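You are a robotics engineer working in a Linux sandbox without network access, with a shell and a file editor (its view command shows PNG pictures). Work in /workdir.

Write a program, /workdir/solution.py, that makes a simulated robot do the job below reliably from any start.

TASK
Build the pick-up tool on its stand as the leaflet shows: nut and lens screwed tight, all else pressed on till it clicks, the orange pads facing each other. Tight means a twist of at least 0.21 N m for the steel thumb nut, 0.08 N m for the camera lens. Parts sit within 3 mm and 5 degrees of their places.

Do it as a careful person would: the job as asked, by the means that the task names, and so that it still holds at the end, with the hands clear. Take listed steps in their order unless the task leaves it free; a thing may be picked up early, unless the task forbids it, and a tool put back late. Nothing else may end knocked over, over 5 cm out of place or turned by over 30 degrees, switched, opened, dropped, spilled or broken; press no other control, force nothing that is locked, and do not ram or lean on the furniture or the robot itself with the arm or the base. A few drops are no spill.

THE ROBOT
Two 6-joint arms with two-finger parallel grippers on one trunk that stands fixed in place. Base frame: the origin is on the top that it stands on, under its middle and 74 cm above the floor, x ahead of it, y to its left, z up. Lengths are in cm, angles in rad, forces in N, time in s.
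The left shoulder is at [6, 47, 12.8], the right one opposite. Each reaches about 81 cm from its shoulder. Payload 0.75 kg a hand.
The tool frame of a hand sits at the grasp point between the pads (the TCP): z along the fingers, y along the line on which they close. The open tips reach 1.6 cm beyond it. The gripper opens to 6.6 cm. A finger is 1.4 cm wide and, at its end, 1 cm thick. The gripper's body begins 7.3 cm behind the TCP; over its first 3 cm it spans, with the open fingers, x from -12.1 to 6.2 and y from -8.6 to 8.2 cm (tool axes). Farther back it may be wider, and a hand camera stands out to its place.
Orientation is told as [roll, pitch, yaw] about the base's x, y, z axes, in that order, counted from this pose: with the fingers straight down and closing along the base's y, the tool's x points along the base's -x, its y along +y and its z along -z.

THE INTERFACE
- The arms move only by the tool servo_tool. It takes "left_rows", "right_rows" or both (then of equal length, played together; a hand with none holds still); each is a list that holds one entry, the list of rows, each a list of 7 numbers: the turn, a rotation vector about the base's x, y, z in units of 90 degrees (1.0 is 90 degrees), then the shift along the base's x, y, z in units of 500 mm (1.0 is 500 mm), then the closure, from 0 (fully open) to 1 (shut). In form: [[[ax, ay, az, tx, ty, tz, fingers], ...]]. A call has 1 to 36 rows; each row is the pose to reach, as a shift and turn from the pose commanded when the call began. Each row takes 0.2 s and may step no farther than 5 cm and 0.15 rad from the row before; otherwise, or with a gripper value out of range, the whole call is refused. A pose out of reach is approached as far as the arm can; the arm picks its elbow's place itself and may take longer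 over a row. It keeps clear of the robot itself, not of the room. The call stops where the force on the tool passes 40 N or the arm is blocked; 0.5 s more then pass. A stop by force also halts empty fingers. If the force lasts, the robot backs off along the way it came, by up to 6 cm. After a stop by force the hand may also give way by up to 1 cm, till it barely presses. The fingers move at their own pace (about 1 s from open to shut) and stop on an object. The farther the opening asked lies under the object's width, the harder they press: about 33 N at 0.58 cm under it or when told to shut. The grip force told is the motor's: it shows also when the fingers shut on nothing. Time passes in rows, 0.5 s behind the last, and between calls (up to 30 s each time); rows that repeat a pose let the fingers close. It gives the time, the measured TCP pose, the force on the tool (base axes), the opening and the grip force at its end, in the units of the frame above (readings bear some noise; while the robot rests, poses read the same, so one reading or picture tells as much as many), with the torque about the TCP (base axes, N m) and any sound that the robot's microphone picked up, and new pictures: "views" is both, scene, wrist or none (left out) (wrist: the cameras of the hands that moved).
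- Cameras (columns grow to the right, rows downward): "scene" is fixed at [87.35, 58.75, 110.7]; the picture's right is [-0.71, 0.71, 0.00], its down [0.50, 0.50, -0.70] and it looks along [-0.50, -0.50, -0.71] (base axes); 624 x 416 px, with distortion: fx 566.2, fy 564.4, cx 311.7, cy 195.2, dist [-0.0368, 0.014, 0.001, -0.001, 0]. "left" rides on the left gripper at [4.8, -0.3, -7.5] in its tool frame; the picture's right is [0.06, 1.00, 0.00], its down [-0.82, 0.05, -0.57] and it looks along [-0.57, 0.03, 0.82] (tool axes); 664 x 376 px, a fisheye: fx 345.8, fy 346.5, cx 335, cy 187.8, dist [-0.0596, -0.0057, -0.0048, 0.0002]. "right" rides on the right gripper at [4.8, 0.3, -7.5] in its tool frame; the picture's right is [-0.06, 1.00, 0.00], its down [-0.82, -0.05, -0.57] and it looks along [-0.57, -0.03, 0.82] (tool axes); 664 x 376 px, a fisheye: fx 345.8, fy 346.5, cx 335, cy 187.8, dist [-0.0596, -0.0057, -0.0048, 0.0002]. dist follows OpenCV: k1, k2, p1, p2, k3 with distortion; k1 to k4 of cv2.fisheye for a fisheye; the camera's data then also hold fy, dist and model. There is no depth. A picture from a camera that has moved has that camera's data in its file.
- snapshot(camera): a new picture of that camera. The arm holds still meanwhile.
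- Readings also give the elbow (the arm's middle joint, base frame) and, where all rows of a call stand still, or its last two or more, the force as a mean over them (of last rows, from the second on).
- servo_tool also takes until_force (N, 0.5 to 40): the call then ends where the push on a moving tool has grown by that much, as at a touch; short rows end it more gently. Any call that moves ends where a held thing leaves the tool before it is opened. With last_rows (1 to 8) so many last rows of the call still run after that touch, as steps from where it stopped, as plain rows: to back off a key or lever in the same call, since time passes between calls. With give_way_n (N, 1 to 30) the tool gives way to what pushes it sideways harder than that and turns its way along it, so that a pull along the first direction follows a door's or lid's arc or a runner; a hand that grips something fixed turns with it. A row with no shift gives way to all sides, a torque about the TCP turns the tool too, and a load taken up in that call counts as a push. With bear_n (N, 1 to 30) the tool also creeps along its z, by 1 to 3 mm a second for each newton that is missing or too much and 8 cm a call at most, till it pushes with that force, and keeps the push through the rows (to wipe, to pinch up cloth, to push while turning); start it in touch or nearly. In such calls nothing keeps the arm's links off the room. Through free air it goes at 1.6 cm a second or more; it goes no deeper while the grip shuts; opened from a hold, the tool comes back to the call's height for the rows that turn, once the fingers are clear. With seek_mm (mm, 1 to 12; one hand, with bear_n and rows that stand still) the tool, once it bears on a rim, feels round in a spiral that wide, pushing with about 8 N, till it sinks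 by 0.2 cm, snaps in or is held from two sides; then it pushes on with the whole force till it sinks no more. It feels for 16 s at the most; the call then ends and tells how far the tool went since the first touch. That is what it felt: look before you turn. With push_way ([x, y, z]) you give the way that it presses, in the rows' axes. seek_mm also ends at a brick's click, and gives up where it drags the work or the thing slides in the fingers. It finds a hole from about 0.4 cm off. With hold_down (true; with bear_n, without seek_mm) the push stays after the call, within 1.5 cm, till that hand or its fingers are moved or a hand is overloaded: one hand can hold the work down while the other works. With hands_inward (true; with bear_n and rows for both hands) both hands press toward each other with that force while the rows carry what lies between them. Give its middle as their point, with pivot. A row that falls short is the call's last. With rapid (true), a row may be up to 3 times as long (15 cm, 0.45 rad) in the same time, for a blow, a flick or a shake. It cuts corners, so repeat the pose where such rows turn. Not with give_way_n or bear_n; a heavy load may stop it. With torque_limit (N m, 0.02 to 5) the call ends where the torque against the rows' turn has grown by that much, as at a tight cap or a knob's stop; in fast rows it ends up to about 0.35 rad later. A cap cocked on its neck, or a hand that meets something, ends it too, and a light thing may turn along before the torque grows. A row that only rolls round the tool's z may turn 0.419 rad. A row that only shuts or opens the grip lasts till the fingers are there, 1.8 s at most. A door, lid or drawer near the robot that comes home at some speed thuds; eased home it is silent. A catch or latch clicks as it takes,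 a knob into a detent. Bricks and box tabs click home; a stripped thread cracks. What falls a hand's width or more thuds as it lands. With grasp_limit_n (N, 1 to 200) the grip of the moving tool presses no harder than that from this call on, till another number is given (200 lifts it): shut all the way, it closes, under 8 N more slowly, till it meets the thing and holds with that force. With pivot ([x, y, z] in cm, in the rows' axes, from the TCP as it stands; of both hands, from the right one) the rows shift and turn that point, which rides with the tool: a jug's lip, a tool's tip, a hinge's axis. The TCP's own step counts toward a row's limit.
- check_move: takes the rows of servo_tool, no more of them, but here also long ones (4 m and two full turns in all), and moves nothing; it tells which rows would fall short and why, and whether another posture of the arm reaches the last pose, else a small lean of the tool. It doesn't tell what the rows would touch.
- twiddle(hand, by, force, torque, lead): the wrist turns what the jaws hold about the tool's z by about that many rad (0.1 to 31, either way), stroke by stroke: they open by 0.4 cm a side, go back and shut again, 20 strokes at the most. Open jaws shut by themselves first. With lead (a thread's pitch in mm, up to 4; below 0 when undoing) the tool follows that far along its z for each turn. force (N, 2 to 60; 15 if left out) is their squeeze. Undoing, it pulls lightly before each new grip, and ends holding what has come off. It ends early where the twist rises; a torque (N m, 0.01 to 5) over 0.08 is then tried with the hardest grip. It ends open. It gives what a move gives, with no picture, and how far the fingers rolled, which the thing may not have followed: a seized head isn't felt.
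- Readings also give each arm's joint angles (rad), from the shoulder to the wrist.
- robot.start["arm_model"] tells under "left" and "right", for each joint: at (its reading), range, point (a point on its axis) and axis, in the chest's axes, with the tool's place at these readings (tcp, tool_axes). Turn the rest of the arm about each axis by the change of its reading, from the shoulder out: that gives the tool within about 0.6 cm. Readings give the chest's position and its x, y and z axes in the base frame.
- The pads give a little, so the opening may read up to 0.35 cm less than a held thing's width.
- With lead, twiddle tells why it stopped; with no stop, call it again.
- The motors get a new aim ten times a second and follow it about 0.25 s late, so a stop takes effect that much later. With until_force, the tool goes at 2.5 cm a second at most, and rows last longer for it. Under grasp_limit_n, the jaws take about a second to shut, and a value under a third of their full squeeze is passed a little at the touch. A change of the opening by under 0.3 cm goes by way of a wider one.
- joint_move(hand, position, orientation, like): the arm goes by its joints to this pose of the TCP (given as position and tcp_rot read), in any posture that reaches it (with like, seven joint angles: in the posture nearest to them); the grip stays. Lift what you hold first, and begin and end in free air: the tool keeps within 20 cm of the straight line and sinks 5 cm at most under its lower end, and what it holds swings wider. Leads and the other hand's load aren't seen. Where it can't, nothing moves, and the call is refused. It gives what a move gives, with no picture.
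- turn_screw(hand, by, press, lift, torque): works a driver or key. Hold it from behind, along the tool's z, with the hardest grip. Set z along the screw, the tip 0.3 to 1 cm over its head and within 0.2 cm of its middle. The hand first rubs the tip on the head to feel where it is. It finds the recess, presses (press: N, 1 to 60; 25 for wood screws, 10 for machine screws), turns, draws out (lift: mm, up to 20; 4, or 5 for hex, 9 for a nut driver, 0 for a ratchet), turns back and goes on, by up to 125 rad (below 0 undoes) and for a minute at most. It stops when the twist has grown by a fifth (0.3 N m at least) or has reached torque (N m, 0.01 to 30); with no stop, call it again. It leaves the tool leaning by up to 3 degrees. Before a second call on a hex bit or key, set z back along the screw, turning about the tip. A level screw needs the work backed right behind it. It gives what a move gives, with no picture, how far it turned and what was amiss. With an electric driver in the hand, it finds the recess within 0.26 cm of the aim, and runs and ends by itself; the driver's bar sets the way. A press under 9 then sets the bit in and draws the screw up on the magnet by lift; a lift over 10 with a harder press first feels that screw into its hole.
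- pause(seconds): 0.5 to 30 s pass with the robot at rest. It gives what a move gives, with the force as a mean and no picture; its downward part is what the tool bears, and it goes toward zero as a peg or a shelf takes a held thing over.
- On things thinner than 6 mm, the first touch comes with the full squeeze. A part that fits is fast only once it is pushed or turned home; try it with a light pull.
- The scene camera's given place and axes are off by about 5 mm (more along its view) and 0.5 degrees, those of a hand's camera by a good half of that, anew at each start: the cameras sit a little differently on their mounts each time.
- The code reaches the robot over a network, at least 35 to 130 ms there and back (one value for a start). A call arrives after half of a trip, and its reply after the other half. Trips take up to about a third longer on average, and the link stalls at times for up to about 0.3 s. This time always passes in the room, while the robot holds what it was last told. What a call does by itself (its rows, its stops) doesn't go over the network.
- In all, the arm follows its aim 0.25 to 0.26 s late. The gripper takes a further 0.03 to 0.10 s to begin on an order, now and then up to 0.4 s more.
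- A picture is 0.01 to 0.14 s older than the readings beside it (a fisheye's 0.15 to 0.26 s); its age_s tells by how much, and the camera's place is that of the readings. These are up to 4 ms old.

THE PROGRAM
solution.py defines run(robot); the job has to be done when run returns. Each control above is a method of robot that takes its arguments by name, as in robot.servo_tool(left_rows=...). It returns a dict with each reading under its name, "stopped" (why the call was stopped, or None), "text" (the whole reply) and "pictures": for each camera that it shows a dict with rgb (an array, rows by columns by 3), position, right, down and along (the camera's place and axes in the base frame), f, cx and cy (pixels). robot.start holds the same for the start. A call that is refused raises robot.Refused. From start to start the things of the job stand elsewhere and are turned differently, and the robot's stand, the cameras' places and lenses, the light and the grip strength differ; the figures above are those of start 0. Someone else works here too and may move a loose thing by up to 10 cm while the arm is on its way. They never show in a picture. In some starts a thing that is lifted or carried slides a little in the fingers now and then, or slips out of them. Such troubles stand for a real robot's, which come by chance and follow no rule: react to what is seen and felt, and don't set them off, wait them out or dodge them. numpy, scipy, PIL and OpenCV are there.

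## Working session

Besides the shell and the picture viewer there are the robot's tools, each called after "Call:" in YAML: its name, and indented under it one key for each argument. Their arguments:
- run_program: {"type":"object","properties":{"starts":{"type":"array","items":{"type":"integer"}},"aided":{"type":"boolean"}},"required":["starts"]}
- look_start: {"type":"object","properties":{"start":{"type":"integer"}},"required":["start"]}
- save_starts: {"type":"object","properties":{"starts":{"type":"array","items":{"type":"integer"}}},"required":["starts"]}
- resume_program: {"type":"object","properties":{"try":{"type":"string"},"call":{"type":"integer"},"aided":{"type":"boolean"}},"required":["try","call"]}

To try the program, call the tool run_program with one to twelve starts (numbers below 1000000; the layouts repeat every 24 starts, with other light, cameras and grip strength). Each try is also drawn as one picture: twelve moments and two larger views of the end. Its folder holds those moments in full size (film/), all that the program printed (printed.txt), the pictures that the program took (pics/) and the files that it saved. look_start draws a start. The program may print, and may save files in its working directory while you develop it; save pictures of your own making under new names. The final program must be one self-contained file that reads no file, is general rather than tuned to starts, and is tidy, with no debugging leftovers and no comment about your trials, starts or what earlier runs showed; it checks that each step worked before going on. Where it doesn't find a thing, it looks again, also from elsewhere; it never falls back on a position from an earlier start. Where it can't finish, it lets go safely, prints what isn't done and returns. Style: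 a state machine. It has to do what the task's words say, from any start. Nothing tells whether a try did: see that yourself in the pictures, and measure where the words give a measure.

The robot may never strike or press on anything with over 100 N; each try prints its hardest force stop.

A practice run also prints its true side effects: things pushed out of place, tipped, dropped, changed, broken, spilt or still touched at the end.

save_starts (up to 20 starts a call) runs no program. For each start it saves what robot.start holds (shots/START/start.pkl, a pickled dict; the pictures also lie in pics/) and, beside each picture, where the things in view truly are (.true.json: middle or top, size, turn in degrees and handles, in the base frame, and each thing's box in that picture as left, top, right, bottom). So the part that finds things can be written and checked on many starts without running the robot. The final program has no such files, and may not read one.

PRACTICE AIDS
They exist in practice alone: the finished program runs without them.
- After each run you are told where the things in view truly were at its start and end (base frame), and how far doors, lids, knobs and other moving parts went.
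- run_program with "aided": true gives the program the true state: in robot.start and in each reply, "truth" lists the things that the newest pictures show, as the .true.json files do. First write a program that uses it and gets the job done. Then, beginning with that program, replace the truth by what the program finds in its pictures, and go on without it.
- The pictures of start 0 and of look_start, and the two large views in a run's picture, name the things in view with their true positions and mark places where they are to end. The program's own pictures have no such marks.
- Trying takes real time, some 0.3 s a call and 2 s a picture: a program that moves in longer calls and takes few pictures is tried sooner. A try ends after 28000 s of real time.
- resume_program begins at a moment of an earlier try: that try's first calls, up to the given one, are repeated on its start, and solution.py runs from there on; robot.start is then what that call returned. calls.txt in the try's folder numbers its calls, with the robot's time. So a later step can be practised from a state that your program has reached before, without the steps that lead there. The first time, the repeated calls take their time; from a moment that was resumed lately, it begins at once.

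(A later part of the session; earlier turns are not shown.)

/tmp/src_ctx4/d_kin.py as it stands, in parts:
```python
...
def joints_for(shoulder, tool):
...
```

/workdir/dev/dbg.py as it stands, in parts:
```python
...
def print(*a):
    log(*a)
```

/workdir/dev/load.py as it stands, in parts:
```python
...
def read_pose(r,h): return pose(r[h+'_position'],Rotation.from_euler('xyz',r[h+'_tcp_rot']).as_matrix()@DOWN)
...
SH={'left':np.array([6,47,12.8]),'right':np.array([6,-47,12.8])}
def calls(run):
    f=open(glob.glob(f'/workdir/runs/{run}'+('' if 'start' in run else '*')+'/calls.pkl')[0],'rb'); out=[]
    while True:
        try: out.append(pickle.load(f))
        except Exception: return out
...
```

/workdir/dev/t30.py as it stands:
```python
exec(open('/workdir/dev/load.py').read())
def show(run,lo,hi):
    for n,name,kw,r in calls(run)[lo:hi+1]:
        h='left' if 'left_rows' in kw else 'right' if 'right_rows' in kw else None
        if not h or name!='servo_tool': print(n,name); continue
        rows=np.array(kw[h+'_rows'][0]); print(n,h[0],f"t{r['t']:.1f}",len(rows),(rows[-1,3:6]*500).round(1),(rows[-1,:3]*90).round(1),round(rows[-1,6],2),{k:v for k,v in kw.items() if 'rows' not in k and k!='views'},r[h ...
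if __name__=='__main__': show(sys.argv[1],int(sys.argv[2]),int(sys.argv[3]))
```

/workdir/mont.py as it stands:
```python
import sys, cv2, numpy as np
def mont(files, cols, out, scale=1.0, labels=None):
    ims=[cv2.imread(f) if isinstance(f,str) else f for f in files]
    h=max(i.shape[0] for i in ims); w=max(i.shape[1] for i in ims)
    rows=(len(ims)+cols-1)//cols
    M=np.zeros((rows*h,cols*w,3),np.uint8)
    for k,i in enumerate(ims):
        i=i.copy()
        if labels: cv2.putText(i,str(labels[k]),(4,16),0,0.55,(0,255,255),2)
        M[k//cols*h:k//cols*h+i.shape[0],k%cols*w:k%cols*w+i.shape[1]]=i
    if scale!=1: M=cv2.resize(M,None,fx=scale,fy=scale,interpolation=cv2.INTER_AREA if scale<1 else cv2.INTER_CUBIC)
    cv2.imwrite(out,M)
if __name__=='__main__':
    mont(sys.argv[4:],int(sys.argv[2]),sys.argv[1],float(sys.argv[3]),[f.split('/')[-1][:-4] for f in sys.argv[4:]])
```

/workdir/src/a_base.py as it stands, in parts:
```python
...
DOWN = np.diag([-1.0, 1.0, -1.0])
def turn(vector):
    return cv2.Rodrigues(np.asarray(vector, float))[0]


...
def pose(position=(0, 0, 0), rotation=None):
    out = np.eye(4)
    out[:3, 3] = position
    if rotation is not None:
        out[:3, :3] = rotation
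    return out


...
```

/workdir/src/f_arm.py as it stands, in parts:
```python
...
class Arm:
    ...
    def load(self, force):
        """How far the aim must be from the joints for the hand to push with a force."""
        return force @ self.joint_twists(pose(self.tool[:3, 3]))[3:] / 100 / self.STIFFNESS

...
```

```bash
cd /workdir && cat src/i_world.py src/g_find.py; cat dev/dbg.py dev/wrap.py dev/quiet.py dev/bias.py
```

```text
# ----------------------------------------------------------------------------------------
# What stands where
# ----------------------------------------------------------------------------------------

STOCK = {kind: 1 for kind in [*HANDLING, "stand", "rest"]} | {"cup": 2, "finger": 2}
Shot = namedtuple("Shot", "arm q view")


class Surroundings:
    """Where the bench should show and does not, something is taken to rise from it like a leaning board."""

    CELLS = np.dstack(np.meshgrid(np.arange(-40.0, 90), np.arange(-80.0, 80), 0.0))
    SLOPE, TOP = 1.8, 28.0

    def __init__(self, shots=(), things=()):
        seen, bench = np.zeros((2, *self.CELLS.shape[:2]), bool)
        for arm, q, view in shots:
            pixels = arm.lens.project(apply(inverse(arm.tool_at(q) @ arm.mount), self.CELLS))
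            plain = np.linalg.norm(tint(cv2.GaussianBlur(view.image, (0, 0), 1.5)) * (0.35, 1, 1), axis=2) < 0.13
            plain = sample(plain * view.clear, pixels, cv2.INTER_NEAREST)
            bench |= cv2.morphologyEx(plain, cv2.MORPH_OPEN, np.ones((3, 3))) > 0
            seen |= cv2.erode(sample(view.clear, pixels, cv2.INTER_NEAREST), np.ones((5, 5))) > 0
        for shape, at in (thing.footprint() for thing in things):
            bench |= shape.distance(apply(inverse(at), self.CELLS.reshape(-1, 3))).reshape(bench.shape) < 1.2
        nearest = tuple(distance_transform_edt(~(seen | bench), return_distances=False, return_indices=True))
        risen = cv2.morphologyEx((seen & ~bench)[nearest].astype(np.uint8), cv2.MORPH_OPEN, np.ones((7, 7)))
        outside, inside = (np.minimum(cv2.distanceTransform(part, cv2.DIST_L2, 5), 99) for part in (1 - risen, risen))
        self.inland, self.bench = outside - inside, bench

    def room(self, points):
        inland = sample(self.inland, points[:, :2] - self.CELLS[0, 0, :2])
        return np.maximum(inland + points[:, 2] / self.SLOPE, points[:, 2] - self.TOP).min()


class World:
    def __init__(self, robot):
        self.robot, self.belief = robot, Belief()
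        self.arms = [Arm(robot, side, self.belief) for side in ("left", "right")]
        self.fixtures = [Thing("pole", flat(0, 0))] + [Thing("arm base", flat(*arm.shoulder[:2])) for arm in self.arms]
        self.things, self.surroundings = [], Surroundings()

    def all_of(self, kind):
        return [thing for thing in self.things if thing.kind == kind]

    def missing(self):
        return [kind for kind, count in STOCK.items() if len(self.all_of(kind)) < count]

    def add(self, kind, at, doubt):
        thing = Thing(kind, at)
        self.things.append(thing)
        self.belief.reset(thing, doubt)
        return thing

    def drop(self, thing):
        self.things.remove(thing)
        self.belief.forget(thing)

    def discover(self, arm, view):
        """Notes each upright thing that a view shows, as one seen before or as a new one."""
        scan = Scan(view, arm.tool @ arm.mount, self.surroundings)
        sightings = scan.sightings(STOCK)
        for merit, kind, at in sorted(sightings, key=lambda s: (not self.all_of(s[1]), STOCK[s[1]], -s[0])):
            seen_at = inverse(scan.camera) @ at
            fits = [(*self.compare(arm, thing, seen_at), thing) for thing in self.all_of(kind)]
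            surprise, start, thing = min(fits, key=lambda entry: entry[0], default=(np.inf, seen_at, None))
            if surprise > 20:
                at, start = arm.tool @ arm.mount @ seen_at, seen_at
                eye = (arm.tool @ arm.mount)[:3, 3]
                foot = eye + (at[:3, 3] - eye) * eye[2] / (eye[2] - at[2, 3])
                thing = self.add(kind, flat(*foot[:2], 0, yaw_of(at)), spread([0.1, 0.1, 20], [4, 4, 0.02 + 0.4 * (kind == "finger")]))
            guess, jacobians = arm.sight(thing)
            fit = Fit(view, thing.shape, guess, self.belief.doubt(jacobians) + model_doubt(thing.shape, guess), on_table=True, start=start)
            thing.evidence += merit - 1.05
            if fit.support > GOOD_FIT - 0.1:
                take_in(arm, thing, fit)

    def compare(self, arm, thing, seen_at):
        """How surprising it would be that a sighting is of this thing, and the sighting turned as the thing is."""
        guess, jacobians = arm.sight(thing)
        angle = yaw_of(inverse(seen_at) @ guess)
        seen_at = seen_at @ flat(0, 0, 0, angle - wrap(angle, 2 * np.pi / symmetry(thing.kind)))
        miss = twist_between(guess, seen_at)
        ray = inverse(guess)[:3, 3]
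        doubt = self.belief.doubt(jacobians) + spread(12, 0.15) + block_diag(np.zeros((3, 3)), np.outer(ray, ray) * 0.03 ** 2)
        return miss @ np.linalg.solve(doubt, miss), seen_at

    def prune(self):
        """Keeps the things that were seen well, and of each kind no more than there are."""
        kept = []
        for thing in sorted(self.things, key=lambda thing: -thing.evidence):
            if (thing.evidence < 0.25 or sum(other.kind == thing.kind for other in kept) >= STOCK[thing.kind]
                    or any(overlap(thing.shape, thing.at, other.shape, other.at) for other in kept + self.fixtures)):
                self.drop(thing)
            else:
                kept.append(thing)

    def scan(self, shot, but=None):
        """A scan of a picture in which the known things are accounted for."""
        arm, q, view = shot
        scan = Scan(view, arm.tool_at(q) @ arm.mount, self.surroundings)
        for thing in self.things:
            if thing is not but and thing.holder in (None, arm):
                scan.explain(thing.shape, arm.tool_at(q) @ thing.at if thing.holder else thing.at)
        return scan

    def obstacles(self, but=None, more=()):
        standing = [thing for thing in self.things if thing.holder is None and thing is not but]
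        return Obstacles([*self.fixtures, *standing, *more], self.surroundings)

    def vacant(self, kind, at):
        """Whether a thing of this kind is missing, and no other stands in this place."""
        return kind in self.missing() and not any(overlap(SHAPES[kind], at, other.shape, other.at)
                                                  for other in self.things + self.fixtures if other.holder is None)

    def sightings(self, shots, least):
        """What the pictures show of the missing things, however they lie; the clearest first."""
        found = [sighting for shot in shots for sighting in self.scan(shot).sightings(self.missing(), False, least)]
        return sorted(found, key=lambda sighting: -sighting[0])

    def observe(self, arm, loose=()):
        """Takes a picture and refines the belief on the things near by."""
        view = arm.look()
        seen = [(thing, arm.sight(thing)[0]) for thing in self.things if thing.holder in (None, arm)]
        seen = [(thing, np.linalg.norm(at[:3, 3])) for thing, at in seen
                if in_view(view, thing.shape, at) > (0.05 if thing.holder or thing.kind == "plate" else 0.3)]
        for thing, distance in sorted(seen, key=lambda s: (s[0].holder is None, -s[0].shape.radius)):
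            if distance < 36:
                near = [other for other, _ in seen if other.holder or not thing.holder and gap(other, thing) < 6]
                track(arm, view, thing, near, looseness(thing) if thing.holder or thing in loose else None)
        return Shot(arm, arm.q, view)

    def merit(self, shot, thing):
        """How well a picture bears out that a thing stands where it is believed to."""
        return self.scan(shot, thing).weigh(thing.shape, thing.at, resting_doubt(thing.at, 0.5, 1, 0.08, 0.08))[0]
# ----------------------------------------------------------------------------------------
# Finding things: painting the models and comparing them with a picture
# ----------------------------------------------------------------------------------------


def tint(rgb):
    """Colours as their difference from the bench's, with hue counting for more than brightness."""
    def parts(c):
        total = c.sum(-1, keepdims=True) + 30
        return np.concatenate([0.4 * np.log(total), c @ np.array([[3, -1.5], [0, 3], [-3, -1.5]], c.dtype) / total], -1)
    difference = (parts(rgb) - parts(TABLE_COLOUR)).astype(np.float32)
    return difference / np.sqrt(1 + (difference ** 2).sum(-1, keepdims=True) / 0.8)


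FACE_TINTS = tint(FACE_COLOURS)
HINT, SURE = 0.92, 1.1


def paint(shape, at, camera, rays):
    """How far off each of the camera's rays meets the shape, and the tint that it has there."""
    seen_at = inverse(camera) @ at
    reach, piece, face = shape.cast(inverse(seen_at)[:3, 3], rays.reshape(-1, 3) @ seen_at[:3, :3])
    tints = FACE_TINTS[shape.material[piece], 1 * (np.abs(at[2, face]) > 0.7)]
    return reach.reshape(rays.shape[:-1]), tints.reshape(rays.shape)


def symmetry(kind):
    """In how many turns about its axis a thing looks the same."""
    return len(HANDLING[kind].turns) if kind in HANDLING else 1 + (kind == "rest")


@cache
def resting_poses(kind):
    """The ways in which a thing can lie on the bench, turned every way that looks different; upright first."""
    shape, turns = SHAPES[kind], symmetry(kind)
    middle = shape.middle
    lying = [np.eye(3)] + [turn(X * np.pi)] * (kind in HANDLING)
    for k in (0, 1)[:(kind in HANDLING) + (kind in HANDLING and turns <= 2)]:
        points = np.vstack([np.c_[a[:, k], b[:, 2]] for a in (shape.lows, shape.highs) for b in (shape.lows, shape.highs)])
        hull = cv2.approxPolyDP(cv2.convexHull((points - middle[[k, 2]]).astype(np.float32)), 0.04, True)[:, 0]
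        for a, b in zip(hull, np.roll(hull, 1, 0)):
            along = unit(b - a)
            down = np.zeros(3)
            down[[k, 2]] = unit(a - along * (a @ along))
            steady = min(-a @ along, b @ along) > 0.08 * (a @ down[[k, 2]])
            if steady and abs(down[2]) < 0.9 and (turns == 1 or down[k] > 0):
                lying.append(Rotation.align_vectors([-Z], [down])[0].as_matrix())
    poses = []
    for rotation in lying:
        centre = rotation @ middle
        base = pose((-centre[0], -centre[1], -shape.lowest(rotation)), rotation)
        poses.append([flat(0, 0, 0, yaw) @ base for yaw in ROUND[:24 // turns if abs(rotation[2, 2]) > 0.9 else 24]])
    return poses


def overlap(shape, at, other, there):
    """Whether two things would stand in each other's place."""
    return any(a.distance(apply(inverse(p) @ q, [b.middle]))[0] < 0.3 * b.girth
               for a, p, b, q in ((shape, at, other, there), (other, there, shape, at)))


class Scan:
    """A view, and what of it the things that are known account for."""

    SIDE = 20

    def __init__(self, view, camera, surroundings):
        self.view, self.camera, self.surroundings = view, camera, surroundings
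        self.tints = tint(view.image)
        self.backdrop = np.zeros_like(self.tints)
        self.depth = np.full(view.clear.shape, np.inf)
        self.known, self.blurred = [], {}

    def explain(self, shape, at):
        lens = self.view.lens
        points = apply(inverse(self.camera) @ at, shape.hull)
        pixels = lens.project(points[unit(points)[:, 2] > 0.3])
        if len(pixels):
            low, high = np.maximum(pixels.min(0) - 3, 0).astype(int), np.maximum(pixels.max(0) + 3, 0).astype(int)
            window = np.s_[low[1]:high[1], low[0]:high[0]]
            reach, tints = paint(shape, at, self.camera, lens.grid_rays[window])
            self.backdrop[window] = np.where((reach < self.depth[window])[..., None], tints, self.backdrop[window])
            self.depth[window] = np.minimum(self.depth[window], reach)
        self.known.append((shape, at))
        self.blurred = {}

    def layers(self, pitch):
        """The picture and the backdrop, as blurred as samples so many pixels apart need them."""
        level = round(2 * np.log2(max(pitch, 1)))
        if level not in self.blurred:
            clear = self.view.clear[..., None].astype(np.float32)
            blur = 0.7 * 2 ** (level / 2)
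            self.blurred[level] = [cv2.GaussianBlur(layer * clear, (0, 0), width) for layer, width in
                                   ((self.tints, np.sqrt(blur ** 2 - 0.4)), (self.backdrop, np.hypot(blur, 0.6)))]
        return self.blurred[level]

    def blobs(self):
        """Pixels where something stands out from the backdrop on all sides, each with its rough radius."""
        energy = np.clip(np.linalg.norm(np.subtract(*self.layers(1)), axis=2) / 0.3 - 0.3, 0, 1)
        layers = np.dstack([energy, self.view.clear.astype(np.float32)])
        for level in range(1, 6):
            layers = cv2.pyrDown(layers)
            smooth = cv2.GaussianBlur(layers, (0, 0), 2.2, borderType=cv2.BORDER_CONSTANT)
            energy = (smooth[..., 0] + 0.02) / (smooth[..., 1] + 0.05)
            xx, xy, yy = (cv2.Sobel(energy, -1, 2 - k, k) / 4 for k in range(3))
            response = (-(xx + yy) / 2 - np.hypot((xx - yy) / 2, xy)) * (smooth[..., 1] > 0.5)
            for row, column in np.argwhere((response >= cv2.dilate(response, np.ones((5, 5)))) & (response > 0.015)):
                yield np.array([column, row]) * 2.0 ** level, 3.3 * 2 ** level

    def place(self, pixel, height):
        """Where a thing stands whose middle, so high above its foot, is seen at a pixel."""
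        eye, ray = self.camera[:3, 3], self.camera[:3, :3] @ self.view.lens.rays(pixel)
        spot = eye + ray * (height - eye[2]) / min(ray[2], -1e-3)
        floor = max([0] + [40 - shape.cast(apply(inverse(at), (*spot[:2], 40)), -at[2:3, :3])[0][0] for shape, at in self.known
                           if shape.high[2] < 9])
        return np.r_[(eye + ray * (floor + height - eye[2]) / min(ray[2], -1e-3))[:2], floor]

    def match(self, shape, poses, reach=0):
        """Of some poses about one spot, slid over the picture: the best likeness (1 at most), its pose, the slide."""
        lens, back = self.view.lens, inverse(self.camera)
        pixels = lens.project(np.vstack([apply(back @ at, shape.corners) for at in poses]))
        middle, size = (pixels.max(0) + pixels.min(0)) / 2, np.ptp(pixels, axis=0)
        pitch = max(np.sqrt(size.prod()) / self.SIDE, 0.7)
        counts = np.minimum(size / pitch / 2 + 4, 40).astype(int)
        wide = middle + pitch * np.dstack(np.meshgrid(*(np.arange(-n - reach, n + reach + 1) for n in counts)))
        grid = wide[reach:len(wide) - reach, reach:wide.shape[1] - reach]
        seen, backdrop = (sample(layer, wide) for layer in self.layers(pitch))
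        clear = sample(self.view.clear, wide, cv2.INTER_NEAREST).astype(np.float32)[..., None]
        rays, excess = lens.rays(grid), (seen - backdrop) * clear
        hidden = sample(np.minimum(self.depth, 1e3).astype(np.float32), grid, cv2.INTER_NEAREST)

        def dot(a, b):
            return np.einsum("ijk,ijk->ij", a, b)[..., None]

        picture = np.dstack([excess, backdrop * clear, dot(excess, backdrop), dot(backdrop, backdrop) * clear, dot(excess, excess), clear,
                             clear * np.clip(2 - dot(excess, excess) / 0.04, 0, 1)])
        picture = sliding_window_view(picture.transpose(2, 0, 1).copy(), grid.shape[:2], (1, 2)).reshape(11, -1, grid[..., 0].size)
        best = (0.0, poses[0], np.zeros(2))
        for at in poses:
            depth, tints = paint(shape, at, self.camera, rays)
            solid = (depth < hidden + 0.5).astype(np.float32)
            cover = cv2.GaussianBlur(solid, (0, 0), 0.8).ravel()
            colour = cv2.GaussianBlur(tints * solid[..., None], (0, 0), 0.8).reshape(-1, 3).T
            around = cv2.dilate(solid, cv2.getStructuringElement(cv2.MORPH_ELLIPSE, (7, 7))).ravel()
            agreement = sum(picture[k] @ colour[k] for k in range(3)) - picture[6] @ cover
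            expected = (picture[9] @ (colour ** 2).sum(0) + picture[7] @ cover ** 2
                        - 2 * sum(picture[3 + k] @ (colour[k] * cover) for k in range(3)))
            shown = picture[9] @ around / (around.sum() + 1e-6)
            border = around * (cover < 0.02)
            clean = picture[10] @ border / (picture[9] @ border + 0.05 * border.sum() + 1e-6)
            likeness = (2 * agreement / (expected + picture[8] @ around + 1e-3)
                        * np.clip(2.5 * shown - 0.9, 0, 1) * np.minimum(0.5 + 0.7 * clean, 1))
            k = likeness.argmax()
            if likeness[k] > best[0]:
                best = (likeness[k], at, (np.array(divmod(k, 2 * reach + 1)[::-1]) - reach) * pitch)
        return best

    def settle(self, shape, poses, pixel, reach):
        """The best likeness, and its pose, of a thing that rests in one of these ways near a pixel."""
        spot = self.place(pixel, apply(poses[0], shape.middle)[2])
        likeness, at, slide = self.match(shape, [pose(spot) @ p for p in poses], reach)
        return likeness, pose(-spot) @ at, pixel + slide

    def candidates(self, kinds, upright=True):
        """Likeness, kind and pose for all that the blobs might be, the likeliest first."""
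        found = []
        for pixel, radius in self.blobs():
            ray = self.camera[:3, :3] @ self.view.lens.rays(pixel)
            inland = self.surroundings.room(self.place(pixel, 1.5)[None])
            for kind in (kind for kind in kinds if ray[2] < -0.55 and inland > -SHAPES[kind].radius):
                shape = SHAPES[kind]
                size = shape.girth * self.view.lens.focal[0] * -ray[2] / max(self.camera[2, 3] - shape.middle[2], 3)
                for poses in resting_poses(kind)[:1 if upright else None] if 0.5 < size / radius < 1.7 else ():
                    likeness, at, centre = self.settle(shape, poses[::3], pixel, 5)
                    for step in (15 * DEG, 5 * DEG)[:1 + (len(poses) > 1)]:
                        if likeness > 0.45:
                            turns = [flat(0, 0, 0, k * step) @ at for k in (0, -1, 1)[:len(poses)]]
                            likeness, at, centre = self.settle(shape, turns, centre, 2)
                    if likeness > 0.55:
                        found.append((likeness, kind, pose(self.place(centre, apply(at, shape.middle)[2])) @ at))
        return sorted(found, key=lambda entry: -entry[0])

    def weigh(self, shape, at, doubt):
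        """How well a thing near this pose accounts for the picture's colours and edges, and its refined pose."""
        hiders = [(other, inverse(self.camera) @ there) for other, there in self.known
                  if np.linalg.norm((there - at)[:2, 3]) < other.radius + shape.radius + 6]
        best = (0.0, at)
        for search in (0, 12):
            fit = Fit(self.view, shape, inverse(self.camera) @ best[1], doubt, search, hiders, at[2, 3] < 2.5)
            refined = self.camera @ fit.seen_at
            best = max(best, (self.match(shape, [refined])[0] + 0.5 * fit.support, refined), key=lambda entry: entry[0])
            if not 0.9 < best[0] < 1.2 or shape.girth < 2:
                break
        return best

    def sightings(self, kinds, upright=True, least=SURE):
        """Merit, kind and pose of the things that the picture shows, the clearest first."""
        weighed = []
        for likeness, kind, at in self.candidates(kinds, upright):
            shape = SHAPES[kind]
            if likeness > least - 0.38 and not any(merit > likeness + 0.35 and overlap(shape, at, SHAPES[other], there)
                                           for merit, other, there in weighed):
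                middle = pose(apply(at, shape.middle))
                for angle in {"finger": QUARTERS, "plate": HALVES, "stand": HALVES}.get(kind, [0]):
                    turned = middle @ flat(0, 0, 0, angle) @ inverse(middle) @ at
                    merit, refined = self.weigh(shape, turned, resting_doubt(turned, 1.5, 8, 0.5, 0.6))
                    weighed.append((merit, kind, refined))
        kept = []
        for merit, kind, at in sorted(weighed, key=lambda entry: -entry[0]):
            if merit > least and not any(overlap(SHAPES[kind], at, SHAPES[other], there) for _, other, there in kept):
                kept.append((merit, kind, at))
        return kept
import os,glob,functools
cv2.setNumThreads(1)
R=None; _print=print
def log(*a): _print(f'[{R.n} {R.last["t"]:.0f}s]',*a,flush=True)
def hy(T): return f"{yaw_of(T@pose((0,0,0),DOWN))/DEG:.0f}/{np.degrees(np.arcsin(np.clip(T[2,0],-1,1))):.0f}"
def desc(p): return f"{p.part.kind} {p.part.at[:2,3].round()} {p.arm.side[0]} c{p.cost:.1f} w{p.width:.2f} {hy(p.part.at@p.grip)}>{hy(p.seat.at()@p.grip)}"+('' if p.seat.base else f' MOVE to {p.seat.place[:3,3]} up{p.seat.place[2,2]:.1f}')
def rel(seat,at):
    d=inverse(seat.at())@at; return np.r_[d[:3,3]*10,np.degrees([np.arctan2(d[0,2],d[2,2]),np.arctan2(d[1,2],d[2,2]),yaw_of(d)])].round(1)
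def hook(cls,name):
    def deco(after):
        f=getattr(cls,name)
        @functools.wraps(f)
        def g(s,*a,**k):
            r=f(s,*a,**k); after(r,s,*a,**k); return r
        setattr(cls,name,g)
    return deco
_obs=World.observe; _track=track
def track(a,v,t,*k):
    t.support=_track(a,v,t,*k); return t.support
def observe(s,a,loose=()):
    was=a.held.at if a.held else None
    for t in s.things: t.support=None
    r=_obs(s,a,loose)
    log(' see',' '.join(f'{t.kind[:4]}:{t.support*100:.0f}' for t in s.things if t.support is not None), f'SLID {(a.held.at-was)[:3,3]*10} {twist_between(was,a.held.at)[:3]/DEG}' if a.held and np.linalg.norm((a.held.at-was)[:3,3])>.15 else '')
    return r
World.observe=observe
@hook(World,'merit')
def _(r,s,shot,t): log(' merit',t.kind,round(r,2))
@hook(World,'prune')
def _(r,s): log('SURVEY missing',s.missing())
@hook(World,'sightings')
def _(r,s,shots,least): log(' sightings',least,' '.join(f"{k[:4]}{m:.2f}({at[0,3]:.0f},{at[1,3]:.0f},{at[2,3]:.1f},t{np.degrees(np.arccos(at[2,2])):.0f})" for m,k,at in r[:6]))
TR=[]
_miss=Arm.miss
def trace(name):
    f=getattr(Arm,name)
    def g(s,*a,**k):
        goal=a[0] if name!='press' else s.tool; tr=[]; ramp=s.ramp
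        def ramp2(*aa,**kk):
            r=ramp(*aa,**kk); tr.append(-_miss(s,goal)*10); return r
        tr.append(-_miss(s,goal)*10); s.ramp=ramp2; sn=s.snaps
        try: r=f(s,*a,**k)
        finally: del s.ramp
        if name=='press': log(f' press {a[0]} d{a[1]*10:.1f}','SNAP' if s.snaps>sn else '',' '.join(f'{t[2]:.1f}' for t in tr[1:]),'xy',tr[-1][:2].round(1))
        elif s.held or not r or name=='feel': log(f' {name}',r,' '.join('(%.1f,%.1f,%.1f)'%tuple(t) for t in (tr if name=='feel' else tr[:1]+tr[1:][-(3 if r else 5):])),len(tr)-1)
        else: s.last_sink=tr[-1]
        return r
    setattr(Arm,name,g)
for _n in ('sink','feel','press'): trace(_n)
@hook(Cell,'insert')
def _(r,s,a,seat): log(' inserted',r,rel(seat,a.tool@a.held.at),'grip',a.reply[a.side+'_grasp_force'])
@hook(Cell,'stroke')
def _(r,s,a,angle,rows,sq,tw): log(f' stroke {r[0]:.2f}/{angle:.2f} {r[1]} sq{sq} tw{tw} at',a.last_sink.round(1))
@hook(Cell,'stroke_range')
def _(r,s,a,part): log(' range',np.round(r,2),'at',round(a.q[5],2))
@hook(Arm,'reset_aim')
def _(r,s): log(' reset_aim')
@hook(Job,'check')
def _(r,s):
    p=s.plan; tr=[t for t in truth_list(R.truth or []) if KIND[t['name']]==p.part.kind]
    t=min(tr,key=lambda t:np.hypot(*(p.part.at[:2,3]-t['centre'][:2])),default=None)
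    log('CHECK',p.part.kind,r.name,rel(p.seat,p.part.at),'' if t is None else f"true {t['centre'][:2]} z{t['foot_top_z'][0]} yaw{t['yaw']} tilt{t['tilt']}")
_choose=Job.choose
def choose(s):
    register(); r=s.cell.robot
    for o in s.cell.arms+[s.cell]: o.robot=None
    pickle.dump(s,open(f'state{R.nread}.pkl','wb'))
    for o in s.cell.arms+[s.cell]: o.robot=r
    n=R.nread; t0=time.time(); st=_choose(s); log(f'== state{n} real {time.time()-R.t0:.0f}s',desc(s.plan) if st is State.PICK else st.name,f'({time.time()-t0:.0f}s)'); return st
Job.choose=choose
def run(robot):
    global R
    R=Logged(robot); R.nread=0; rec=R._rec
    def _rec(name,kw,r):
        rec(name,kw,r)
        if 'left_position' in r:
            R.nread=R.n; R.last=r
            if r.get('heard') or r['stopped'] or 'out of reach' in r['text']: log('  !',r.get('heard') or '',(r['stopped'] or notes(r)[:160]*(not r.get('heard'))).replace('; the commanded pose is now the measured one',''))
    R._rec=_rec
    if robot.start['t']>0:
        run_,n=open('/workdir/dev/resume.txt').read().split(); job=load_state(run_,int(n)); c=job.cell; R.n=R.nread=int(n)
        for o in c.arms+[c]: o.robot=R
        for t in c.things+c.fixtures: t.shape=SHAPES[t.kind]
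        for a in c.arms: a.take(robot.start)
        for a in c.arms:
            if np.abs(a.aim-a.q).max()>.045: a.sag=np.array([0,-.02,.005,0,-.015,0]); a.lead=np.zeros(6); a.reset_aim(); a.hold(2); a.free=True
        job.run(State.CHOOSE)
    else: Job(R).run()
    log('END real',round(time.time()-R.t0))
def print(*a):
    log(*a)
import pickle, time, sys, traceback
np.set_printoptions(precision=2,suppress=True,linewidth=170)
class Logged:
    def __init__(s,robot,n=0):
        s.Refused=robot.Refused; s._r=robot; s.start=robot.start; s.n=n; s.f=open('calls.pkl','wb'); s.truth={}; s.last=robot.start; s._rec('start',{},robot.start); s.t0=time.time()
    def _rec(s,name,kw,r):
        pickle.dump((s.n,name,kw,r),s.f); s.f.flush()
        if r.get('truth') and r.get('pictures'): s.truth=r['truth']
    def __getattr__(s,name):
        def call(**kw):
            s.n+=1
            r=getattr(s._r,name)(**kw); s._rec(name,kw,r)
            if 'left_position' in r: s.last=r
            return r
        return call
def notes(r): return ' | '.join(l for l in r['text'].split('\n') if not l.startswith(('t:','left_','right_','chest','left joints allow','right joints allow')))
KIND={'adapter plate':'plate','steel thumb nut':'nut','red air coupling':'red coupling','blue air coupling':'blue coupling','black camera':'camera','camera lens':'lens','ring light':'ring light','white diffuser':'diffuser','gripper body':'gripper body','vacuum block':'vacuum block','gripper finger':'finger','suction cup':'cup','finger rest':'rest'}
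def true_pose(t):
    return flat(t['centre'][0],t['centre'][1],t['foot_top_z'][0],t['yaw']*DEG)@flat(-0.15*(t['name']=='gripper finger'),0)
def truth_list(tr):
    if isinstance(tr,dict): tr=tr.get('things') or [t for v in tr.values() if isinstance(v,list) for t in v]
    return [t for t in tr if t['name'] in KIND]
def register():
    import types
    m=types.ModuleType('<run_path>'); m.__dict__.update(globals()); sys.modules['<run_path>']=m
def load_state(run,n):
    import glob
    register(); return pickle.load(open(glob.glob(f'/workdir/runs/{run}*/state{n}.pkl')[0],'rb'))
_out=open('log.txt','w')
def log(*a):
    s=' '.join(map(str,(f'[{R.n} {R.last["t"]:.0f}s]',*a))); _out.write(s+'\n'); _out.flush()
    if str(a[0]).startswith(('Trouble','Not','No ','The ','END')): _print(s)
START=int(os.getcwd().split('start')[-1]) if 'start' in os.getcwd() else 0
_rng=np.random.default_rng(START); _sink=Arm.sink; _biased=set()
def sink(s,goal):
    if s.held and 100<=START<1000 and id(s.held) not in _biased:
        _biased.add(id(s.held)); t=_rng.uniform(0,7); d=np.array([np.cos(t),np.sin(t),0])*_rng.uniform(.15,.22)
        log(' BIAS',d*10); goal=pose(d)@goal; s.held.at=inverse(s.tool)@pose(-d)@s.tool@s.held.at
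    return _sink(s,goal)
Arm.sink=sink
```

```bash
cd /workdir && ls runs/040_start0/pics | sed -n 1,200p | tr '\n' ' '; echo; python3 dev/t30.py 040_start0 250 266; cat dev/load.py
```

```text
000_left.json 000_left.png 000_right.json 000_right.png 000_scene.json 000_scene.png 006_left.json 006_left.png 010_left.json 010_left.png 014_left.json 014_left.png 018_left.json 018_left.png 025_right.json 025_right.png 029_right.json 029_right.png 033_right.json 033_right.png 037_right.json 037_right.png 042_right.json 042_right.png 049_right.json 049_right.png 051_right.json 051_right.png 058_right.json 058_right.png 061_right.json 061_right.png 086_right.json 086_right.png 092_right.json 092_right.png 094_right.json 094_right.png 1007_right.json 1007_right.png 1009_right.json 1009_right.png 1023_right.json 1023_right.png 1029_right.json 1029_right.png 1031_right.json 1031_right.png 1037_right.json 1037_right.png 1039_right.json 1039_right.png 1061_right.json 1061_right.png 1066_right.json 1066_right.png 1068_right.json 1068_right.png 1081_right.json 1081_right.png 1084_right.json 1084_right.png 1146_right.json 1146_right.png 1155_right.json 1155_right.png 1157_right.json 1157_right.png 1180_left.json 1180_left.png 1182_left.json 1182_left.png 1188_left.json 1188_left.png 118_right.json 118_right.png 1190_left.json 1190_left.png 1211_left.json 1211_left.png 1216_left.json 1216_left.png 1218_left.json 1218_left.png 1225_left.json 1225_left.png 1227_left.json 1227_left.png 1245_left.json 1245_left.png 124_right.json 124_right.png 1252_right.json 1252_right.png 1254_right.json 1254_right.png 126_right.json 126_right.png 1276_left.json 1276_left.png 1281_left.json 1281_left.png 1286_left.json 1286_left.png 1294_right.json 1294_right.png 1296_right.json 1296_right.png 1302_right.json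 1302_right.png 1304_right.json 1304_right.png 1329_right.json 1329_right.png 1334_right.json 1334_right.png 1336_right.json 1336_right.png 1354_right.json 1354_right.png 1359_right.json 1359_right.png 1361_right.json 1361_right.png 1372_right.json 1372_right.png 1377_right.json 1377_right.png 1388_right.json 1388_right.png 1392_right.json 1392_right.png 1397_right.json 1397_right.png 1402_right.json 1402_right.png 1406_right.json 1406_right.png 1410_right.json 1410_right.png 1416_right.json 1416_right.png 1421_right.json 1421_right.png 1425_right.json 1425_right.png 1430_right.json 1430_right.png 1435_right.json 1435_right.png 1439_right.json 1439_right.png 1443_right.json 1443_right.png 1448_right.json 1448_right.png 1450_right.json 1450_right.png 1456_right.json 1456_right.png 145_right.json 145_right.png 1466_right.json 1466_right.png 1470_right.json 1470_right.png 1479_right.json 1479_right.png 1481_right.json 1481_right.png 1488_right.json 1488_right.png 148_right.json 148_right.png 1490_right.json 1490_right.png 1506_right.json 1506_right.png 1511_right.json 1511_right.png 1513_right.json 1513_right.png 1535_right.json 1535_right.png 1540_right.json 1540_right.png 1542_right.json 1542_right.png 154_right.json 154_right.png 1562_right.json 1562_right.png 1568_right.json 1568_right.png 156_right.json 156_right.png 163_right.json 163_right.png 165_right.json 165_right.png 
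250 r t415.5 7 [ 9.2  2.9 50.7] [ 3.2 -1.3 -0.5] 0.43 {} [22.85, 0.64, 11.77] [   0.3   -0.5 -159.6] F [-0.8, -1.5, -6.2] 3.74 0.1  
251 snapshot
252 r t417.6 4 [ 0.9 -2.  40. ] [-0.  -0.  -0.3] 0.43 {} [22.98, 0.7, 15.84] [   0.5   -0.5 -159.6] F [-0.1, -0.8, -7.4] 3.74 0.1  
253 snapshot
254 check_move
255 r t428.8 36 [  42.1 -413.2   49.2] [   1.8   -2.8 -198.8] 0.43 {} [27.6, -40.51, 22.7] [-3.8  1.3  1.6] F [3.7, 1.8, 2.4] 3.74 0.0  
256 check_move
257 check_move
258 check_move
259 l t436.0 32 [  91.6 -373.7 -147.4] [  -5.    -8.  -178.5] 0.0 {} [36.26, 2.37, 7.08] [  -0.5   -4.  -176.1] F [-10.6, 15.5, -1.9] 6.56 0.1  
260 snapshot
261 l t438.1 5 [  3.9   3.4 -16. ] [-1.6 -0.1  2.3] 0.61 {} [36.3, 2.21, 6.28] [   2.1   -3.4 -175.3] F [5.2, -8.0, 9.6] 2.59 0.1  
262 snapshot
263 l t442.2 16 [  0.8   3.6 -41.5] [2.  0.6 0.1] 0.61 {} [37.23, 3.19, 1.99] [   0.2   -3.7 -173.6] F [2.9, -0.7, 6.5] 2.6 0.0  
264 l t444.9 11 [ 1.3 -2.4 53.4] [-1.2 -0.7 -0.5] 0.61 {} [36.69, 3.28, 5.07] [  -1.    -4.7 -174.3] F [0.0, 0.8, -5.9] 2.6 0.0  
265 check_move
266 check_move
import sys,glob,pickle,json,time
sys.path.insert(0,'/workdir'); sys.path.insert(0,'/workdir/dev')
from mont import mont
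ORDER=[l.strip() for l in open('/workdir/src/ORDER') if l.strip()]
for _f in ORDER: exec(compile(open('/workdir/src/'+_f).read(),'/workdir/src/'+_f,'exec'))
np.set_printoptions(precision=2,suppress=True,linewidth=170)
def read_pose(r,h): return pose(r[h+'_position'],Rotation.from_euler('xyz',r[h+'_tcp_rot']).as_matrix()@DOWN)
def cam_pose(p):
    u,_,v=np.linalg.svd(np.array([p['right'],p['down'],p['along']],float).T); return pose(p['position'],u@v)
def nominal_mount(h):
    s=1 if h=='right' else -1
    u,_,v=np.linalg.svd(np.array([[-.06*s,.998,0],[-.817,-.049*s,-.575],[-.574,-.034*s,.818]]).T); return pose((4.75,.29*s,-7.55),u@v)
_L={}
def mkview(r,h):
    p=r['pictures'][h]; k=(p['f'],p['cx'])
    if k not in _L: _L[k]=Lens(p)
    v=View(p,_L[k],nominal_mount(h),r[h+'_gripper_width']); v.read=read_pose(r,h); v.cam=v.read@nominal_mount(h); v.h=h; v.r=r; v.rgb=p['rgb']; return v
def old_views(runs=('005_start2','006_start2')):
    out={}
    for run in runs:
        for i,e in enumerate(pickle.load(open(f'/workdir/runs/{run}/log.pkl','rb'))):
            for h in ['left','right']:
                if h in e['r'].get('pictures',{}): out[f'{run[:3]}.{i}{h[0]}']=mkview(e['r'],h)
    return out
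def draw(v,items,size=None,zoom=2,centre=None,on_table=False):
    """items: (shape, seen_at[, colour]); size: crop around first item"""
    pts=[(Outline(v,it[0],it[1]).pixels,it[2] if len(it)>2 else (0,0,255)) for it in items]
    im=np.ascontiguousarray(v.rgb[...,::-1]); o=np.zeros(2); wh=np.array([664,376])*zoom
    if size:
        P=pts[0][0] if len(pts[0][0]) else np.array([[330.,180]]); c=(P.min(0)+P.max(0))/2; wh=np.array(size if np.ndim(size) else (size,size)); zoom=min(wh/(P.max(0)-P.min(0)+24)); o=c-wh/2/zoom
    im=cv2.warpAffine(im,np.array([[1/zoom,0,o[0]],[0,1/zoom,o[1]]]),tuple(int(k) for k in wh),flags=cv2.INTER_CUBIC|cv2.WARP_INVERSE_MAP)
    for P,c in pts:
        for u in (P-o)*zoom: cv2.circle(im,(int(u[0]*16),int(u[1]*16)),16,c,-1,cv2.LINE_AA,4)
    return np.ascontiguousarray(im[::-1,::-1])
def rectify(v,seen_at,z,xr,yr,res=0.02):
    xs,ys=np.meshgrid(np.arange(xr[0],xr[1],res),np.arange(yr[1],yr[0],-res))
    uv=v.lens.project(apply(seen_at,np.dstack([xs,ys,0*xs+z]))).astype(np.float32)
    im=cv2.remap(np.ascontiguousarray(v.rgb[...,::-1]),uv,None,cv2.INTER_CUBIC)
    for x in range(int(xr[0]),int(xr[1])+1):
        for y in range(int(yr[0]),int(yr[1])+1):
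            cv2.drawMarker(im,(int(round((x-xr[0])/res)),int(round((yr[1]-y)/res))),(0,0,255) if x%5==0 and y%5==0 else (0,200,0),cv2.MARKER_CROSS,7)
    return im
SH={'left':np.array([6,47,12.8]),'right':np.array([6,-47,12.8])}
def calls(run):
    f=open(glob.glob(f'/workdir/runs/{run}'+('' if 'start' in run else '*')+'/calls.pkl')[0],'rb'); out=[]
    while True:
        try: out.append(pickle.load(f))
        except Exception: return out
def notes(r): return ' | '.join(l for l in r['text'].split('\n') if not l.startswith(('t:','left_','right_','chest','left joints allow','right joints allow')))
exec(open('/workdir/dev/wrap.py').read())
np.set_printoptions(precision=2,suppress=True,linewidth=170)
class Fake:
    def __init__(s,start): s.start=start
def truth_of(start):
    th={}
    for c in ['scene','left','right']:
        for t in json.load(open(f'/workdir/shots/{start%24}/pics/000_{c}.true.json'))['things']: th[(t['name'],tuple(t['centre']))]=t
    return [t for t in th.values() if t['name'] in KIND]
def replay(run):
    """yields (n, arm, view) for each snapshot, keeping the arms' readings up to date"""
    C=calls(run); B=Belief(); arms={h:Arm(Fake(C[0][3]),h,B) for h in SH}
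    def gen():
        for n,name,kw,r in C[1:]:
            if 'left_position' in r:
                for a in arms.values(): a.take(r)
            if name=='snapshot' and kw['camera'] in arms:
                a=arms[kw['camera']]; p=r['pictures'][a.side]; v=View(p,a.lens,a.mount,a.opening); v.rgb=p['rgb']; v.h=a.side; yield n,a,v
    return B,arms,gen()
def job_of(run,n=None):
    import types
    m=types.ModuleType('<run_path>'); m.__dict__.update(globals()); sys.modules['<run_path>']=m
    fs=sorted(glob.glob(f'/workdir/runs/{run}'+('' if 'start' in run else '*')+'/state*.pkl'),key=lambda f:int(f.split('state')[-1][:-4]))
    f=[f for f in fs if n is None or int(f.split('state')[-1][:-4])<=n] or fs[:1]
    j=pickle.load(open(f[-1],'rb'))
    for t in j.cell.things+j.cell.fixtures: t.shape=SHAPES[t.kind]
    return j
def shot_of(W,C,n):
    _,name,kw,r=C[n]; a=W.arms[kw['camera']=='right']; last=[c[3] for c in C[:n] if 'left_position' in c[3]][-1]; a.take(last)
    v=View(r['pictures'][a.side],a.lens,a.mount,a.opening); v.rgb=r['pictures'][a.side]['rgb']; return Shot(a,a.q,v)
```

```bash
cd /workdir && ls runs/040_start0/pics | grep -E "^2[5-7][0-9]_.*png"; python3 mont.py v/m.png 2 1 runs/040_start0/pics/25[89]_left.png runs/040_start0/pics/26[0-9]_left.png 2>&1 | tail -1; grep -n -E "^\[2[4-7][0-9] " runs/040_start0/log.txt; cat mont.py
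```

```text
AttributeError: 'NoneType' object has no attribute 'shape'
55:[241 399s]   !  stopped in row 7 (right hand): the torque grew by the amount asked
56:[242 400s]  stroke 0.19/1.00 True sq200 tw0.26 at [-1.5 -0.6 -2.8]
57:[247 411s]   !  stopped in row 15 (right hand): the torque grew by the amount asked
58:[248 412s]  stroke 0.57/1.00 True sq200 tw0.26 at [-3.6  0.8 -1.1]
59:[251 416s]  see vacu:77 stan:0 rest:48 came:62 fing:67 nut:60 lens:53 plat:72 
60:[251 416s]  merit nut 0.6
61:[253 418s]  see vacu:80 diff:69 stan:0 rest:49 came:63 fing:70 nut:59 lens:55 plat:73 
62:[253 418s]  merit nut 0.7
63:[253 418s] CHECK nut CHOOSE [ 0.1 -0.   0.2  0.1  0.3  0. ] true [22.3, 1.0] z6.7 yaw-176.0 tilt0
64:[257 429s] == state252 real 571s blue coupling [37.  2.] l c6.7 w1.39 -178/-0>-180/-0 (9s)
65:[260 436s]  see diff:0 stan:46 cup:40 blue:67 fing:0 plat:73 fing:60 
66:[260 436s]  merit blue coupling 1.29
67:[262 438s]  see cup:74 blue:61 plat:75 fing:26 
68:[262 438s]  merit blue coupling 1.27
69:[263 442s] Trouble: the hand did not get down to the blue coupling.
70:[268 448s]  see stan:48 cup:72 nut:64 plat:77 fing:6 
71:[268 448s]  sightings 0.92 blue1.31(35,3,-0.3,t1) blue1.01(35,-3,2.5,t180)
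72:[272 452s]  see diff:0 stan:59 cup:43 fing:0 nut:68 plat:79 fing:9 
73:[272 452s]  sightings 1.1 blue1.36(35,3,-0.2,t0)
74:[274 452s] == state271 real 599s blue coupling [35.  3.] l c4.5 w1.39 150/-0>-180/-0 (3s)
75:[277 458s]  see vacu:75 diff:0 stan:40 rest:48 nut:62 lens:45 plat:71 blue:63 
76:[277 458s]  merit blue coupling 1.27
77:[279 460s]  see plat:79 fing:10 blue:65 
78:[279 460s]  merit blue coupling 1.27
import sys, cv2, numpy as np
def mont(files, cols, out, scale=1.0, labels=None):
    ims=[cv2.imread(f) if isinstance(f,str) else f for f in files]
    h=max(i.shape[0] for i in ims); w=max(i.shape[1] for i in ims)
    rows=(len(ims)+cols-1)//cols
    M=np.zeros((rows*h,cols*w,3),np.uint8)
    for k,i in enumerate(ims):
        i=i.copy()
        if labels: cv2.putText(i,str(labels[k]),(4,16),0,0.55,(0,255,255),2)
        M[k//cols*h:k//cols*h+i.shape[0],k%cols*w:k%cols*w+i.shape[1]]=i
    if scale!=1: M=cv2.resize(M,None,fx=scale,fy=scale,interpolation=cv2.INTER_AREA if scale<1 else cv2.INTER_CUBIC)
    cv2.imwrite(out,M)
if __name__=='__main__':
    mont(sys.argv[4:],int(sys.argv[2]),sys.argv[1],float(sys.argv[3]),[f.split('/')[-1][:-4] for f in sys.argv[4:]])
```

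```bash
cd /workdir && cat > dev/pic.py <<'E'
import sys
exec(open('/workdir/dev/load.py').read())
C=calls(sys.argv[1]); ns=[int(a) for a in sys.argv[2:]]
ims=[]
for n in ns:
    while C[n][1]!='snapshot': n+=1
    r=C[n][3]; ims.append((n,np.ascontiguousarray(r['pictures'][C[n][2]['camera']]['rgb'][::-1,::-1,::-1])))
mont([i for _,i in ims],2,'/workdir/v/m.png',1,[n for n,_ in ims])
E
python3 dev/pic.py 040_start0 260 262 268 272
```

```text
(no output)
```

View /workdir/v/m.png

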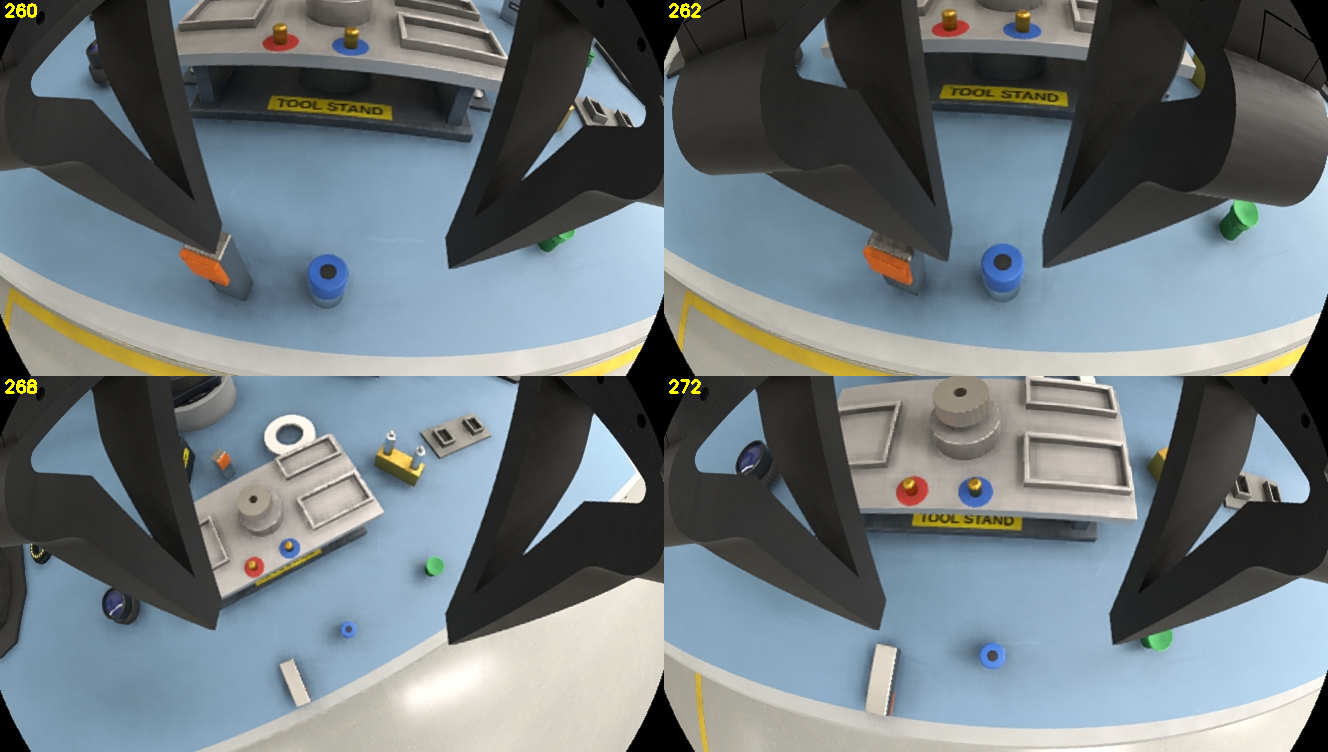

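```bash
cd /workdir && cat dev/jt.py; cat > dev/t31.py <<'E'
exec(open('/workdir/dev/load.py').read())
# J2 lag in two-row calls (sink steps)
for run in ['040_start0','040_start1','040_start2','040_start7','040_start12','040_start5']:
    C=calls(run); aim={h:pose(C[0][3][h+'_position'],DOWN) for h in SH}; q={h:None for h in SH}; out=[]
    for n,name,kw,r in C[1:]:
        if 'left_position' not in r: continue
        for h in SH:
            qq=joints_for(SH[h],read_pose(r,h))
            if name=='joint_move' and kw['hand']==h: aim[h]=pose(kw['position'],Rotation.from_euler('xyz',kw['orientation']).as_matrix()@DOWN)
            if name=='servo_tool' and h+'_rows' in kw:
                row=np.array(kw[h+'_rows'][0][-1]); a0=joints_for(SH[h],aim[h])
                aim[h]=pose(aim[h][:3,3]+row[3:6]*50,turn(row[:3]*np.pi/2)@aim[h][:3,:3])
                if r['stopped'] or 'out of reach' in r['text']: aim[h]=read_pose(r,h)
                a=joints_for(SH[h],aim[h])
                if len(kw[h+'_rows'][0])==2 and abs(a[2]-a0[2])<1e-4 and a[1]-a0[1]>1e-3:
                    out.append((n,h=='right',np.hypot(*(np.array(r[h+'_position'])-SH[h])[:2]),(a[1]-qq[1])*1e3,(qq[1]-q[h][1])*1e3,(a[1]-a0[1])*1e3))
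            q[h]=qq
    o=np.array(out); mv=(o[:,4]>0.6*o[:,5])
    for h in (0,1):
      for lo,hi in ((0,42),(42,50),(50,60)):
        m=mv&(o[:,1]==h)&(o[:,2]>lo)&(o[:,2]<=hi); s=~mv&(o[:,1]==h)&(o[:,2]>lo)&(o[:,2]<=hi)
        if m.sum()>5: print(run,h,lo,m.sum(),'moving lag',np.percentile(o[m,3],[2,25,50,75,98]).round(0),'stuck',s.sum(),np.percentile(o[s,3],[2,50,98]).round(0))
E
python3 dev/t31.py
```

```text
exec(open('/workdir/dev/load.py').read())
def track_joints(run):
    C=calls(run); st=C[0][3]; cmd={h:pose(st[h+'_position'],DOWN) for h in SH}; out=[]
    for n,name,kw,r in C[1:]:
        if name=='joint_move':
            h=kw['hand']; cmd[h]=pose(kw['position'],Rotation.from_euler('xyz',kw['orientation']).as_matrix()@DOWN)
        if name!='servo_tool': continue
        for h in SH:
            if h+'_rows' in kw:
                rows=np.array(kw[h+'_rows'][0]); c=cmd[h]
                path=[joints_for(SH[h],pose(c[:3,3]+x[3:6]*50,turn(x[:3]*np.pi/2)@c[:3,:3])) for x in rows]
                x=rows[-1]; cmd[h]=pose(c[:3,3]+x[3:6]*50,turn(x[:3]*np.pi/2)@c[:3,:3])
                if r['stopped'] or 'out of reach' in r['text']: cmd[h]=read_pose(r,h)
                out.append(dict(n=n,h=h,t=r['t'],aim=joints_for(SH[h],cmd[h]),q=joints_for(SH[h],read_pose(r,h)),path=path,r=r,kw=kw,rows=len(rows)))
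    return out
if __name__=='__main__':
    T=track_joints(sys.argv[1]); lo,hi=map(int,sys.argv[2:4]); prev={}
    for e in T:
        p=prev.get(e['h']); prev[e['h']]=e
        if lo<=e['n']<=hi and p:
            f=lambda v:' '.join(f'{x*1e3:6.1f}' for x in v)
            print(e['n'],e['h'][0],e['rows'],'daim',f(e['aim']-p['aim']),'| dq',f(e['q']-p['q']),'| lag',f(e['aim']-e['q']),'Fz',e['r'][e['h']+'_wrist_force'][2])
040_start0 0 0 11 moving lag [ 8. 11. 12. 12. 14.] stuck 9 [-1.  8. 15.]
040_start0 0 42 14 moving lag [ 4.  8.  9. 12. 13.] stuck 20 [-14.   4.  15.]
040_start0 1 42 23 moving lag [-19. -11.  -9.  -8.   9.] stuck 17 [-27.  -7.   1.]
040_start0 1 50 32 moving lag [-13. -10.  -8.  -4.   0.] stuck 57 [-39. -22.   1.]
```

```bash
cd /workdir && ls runs | tail -12; python3 dev/t31.py 2>&1 | tail -5; du -sh runs; df -h . | tail -1
```

```text
039_start1
039_start10
039_start12
039_start5
040_start0
040_start1
040_start12
040_start120
040_start121
040_start2
040_start5
040_start7
040_start0 0 0 11 moving lag [ 8. 11. 12. 12. 14.] stuck 9 [-1.  8. 15.]
040_start0 0 42 14 moving lag [ 4.  8.  9. 12. 13.] stuck 20 [-14.   4.  15.]
040_start0 1 42 23 moving lag [-19. -11.  -9.  -8.   9.] stuck 17 [-27.  -7.   1.]
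040_start0 1 50 32 moving lag [-13. -10.  -8.  -4.   0.] stuck 57 [-39. -22.   1.]
4.6G	runs
/dev/vda        252G  6.6G   75G   9% /
```

```bash
cd /workdir && sed -i 's/<1e-4/<6e-4/; s/    o=np.array(out);/    print(run,len(C),len(out)); o=np.array(out);/' dev/t31.py && python3 dev/t31.py; echo rc $?; free -m
```

```text
040_start0 1510 226
040_start0 0 0 11 moving lag [ 8. 11. 12. 12. 14.] stuck 9 [-1.  8. 15.]
040_start0 0 42 14 moving lag [ 4.  8.  9. 12. 13.] stuck 21 [-14.   1.  15.]
040_start0 1 42 23 moving lag [-19. -11.  -9.  -8.   9.] stuck 17 [-27.  -7.   1.]
040_start0 1 50 32 moving lag [-13. -10.  -8.  -4.   0.] stuck 57 [-39. -22.   1.]
040_start1 377 41
040_start2 398 49
040_start7 377 41
040_start12 568 60
040_start5 191 21
rc 0
               total        used        free      shared  buff/cache   available
Mem:            3987         431        3041          13         740        3556
Swap:              0           0           0
```

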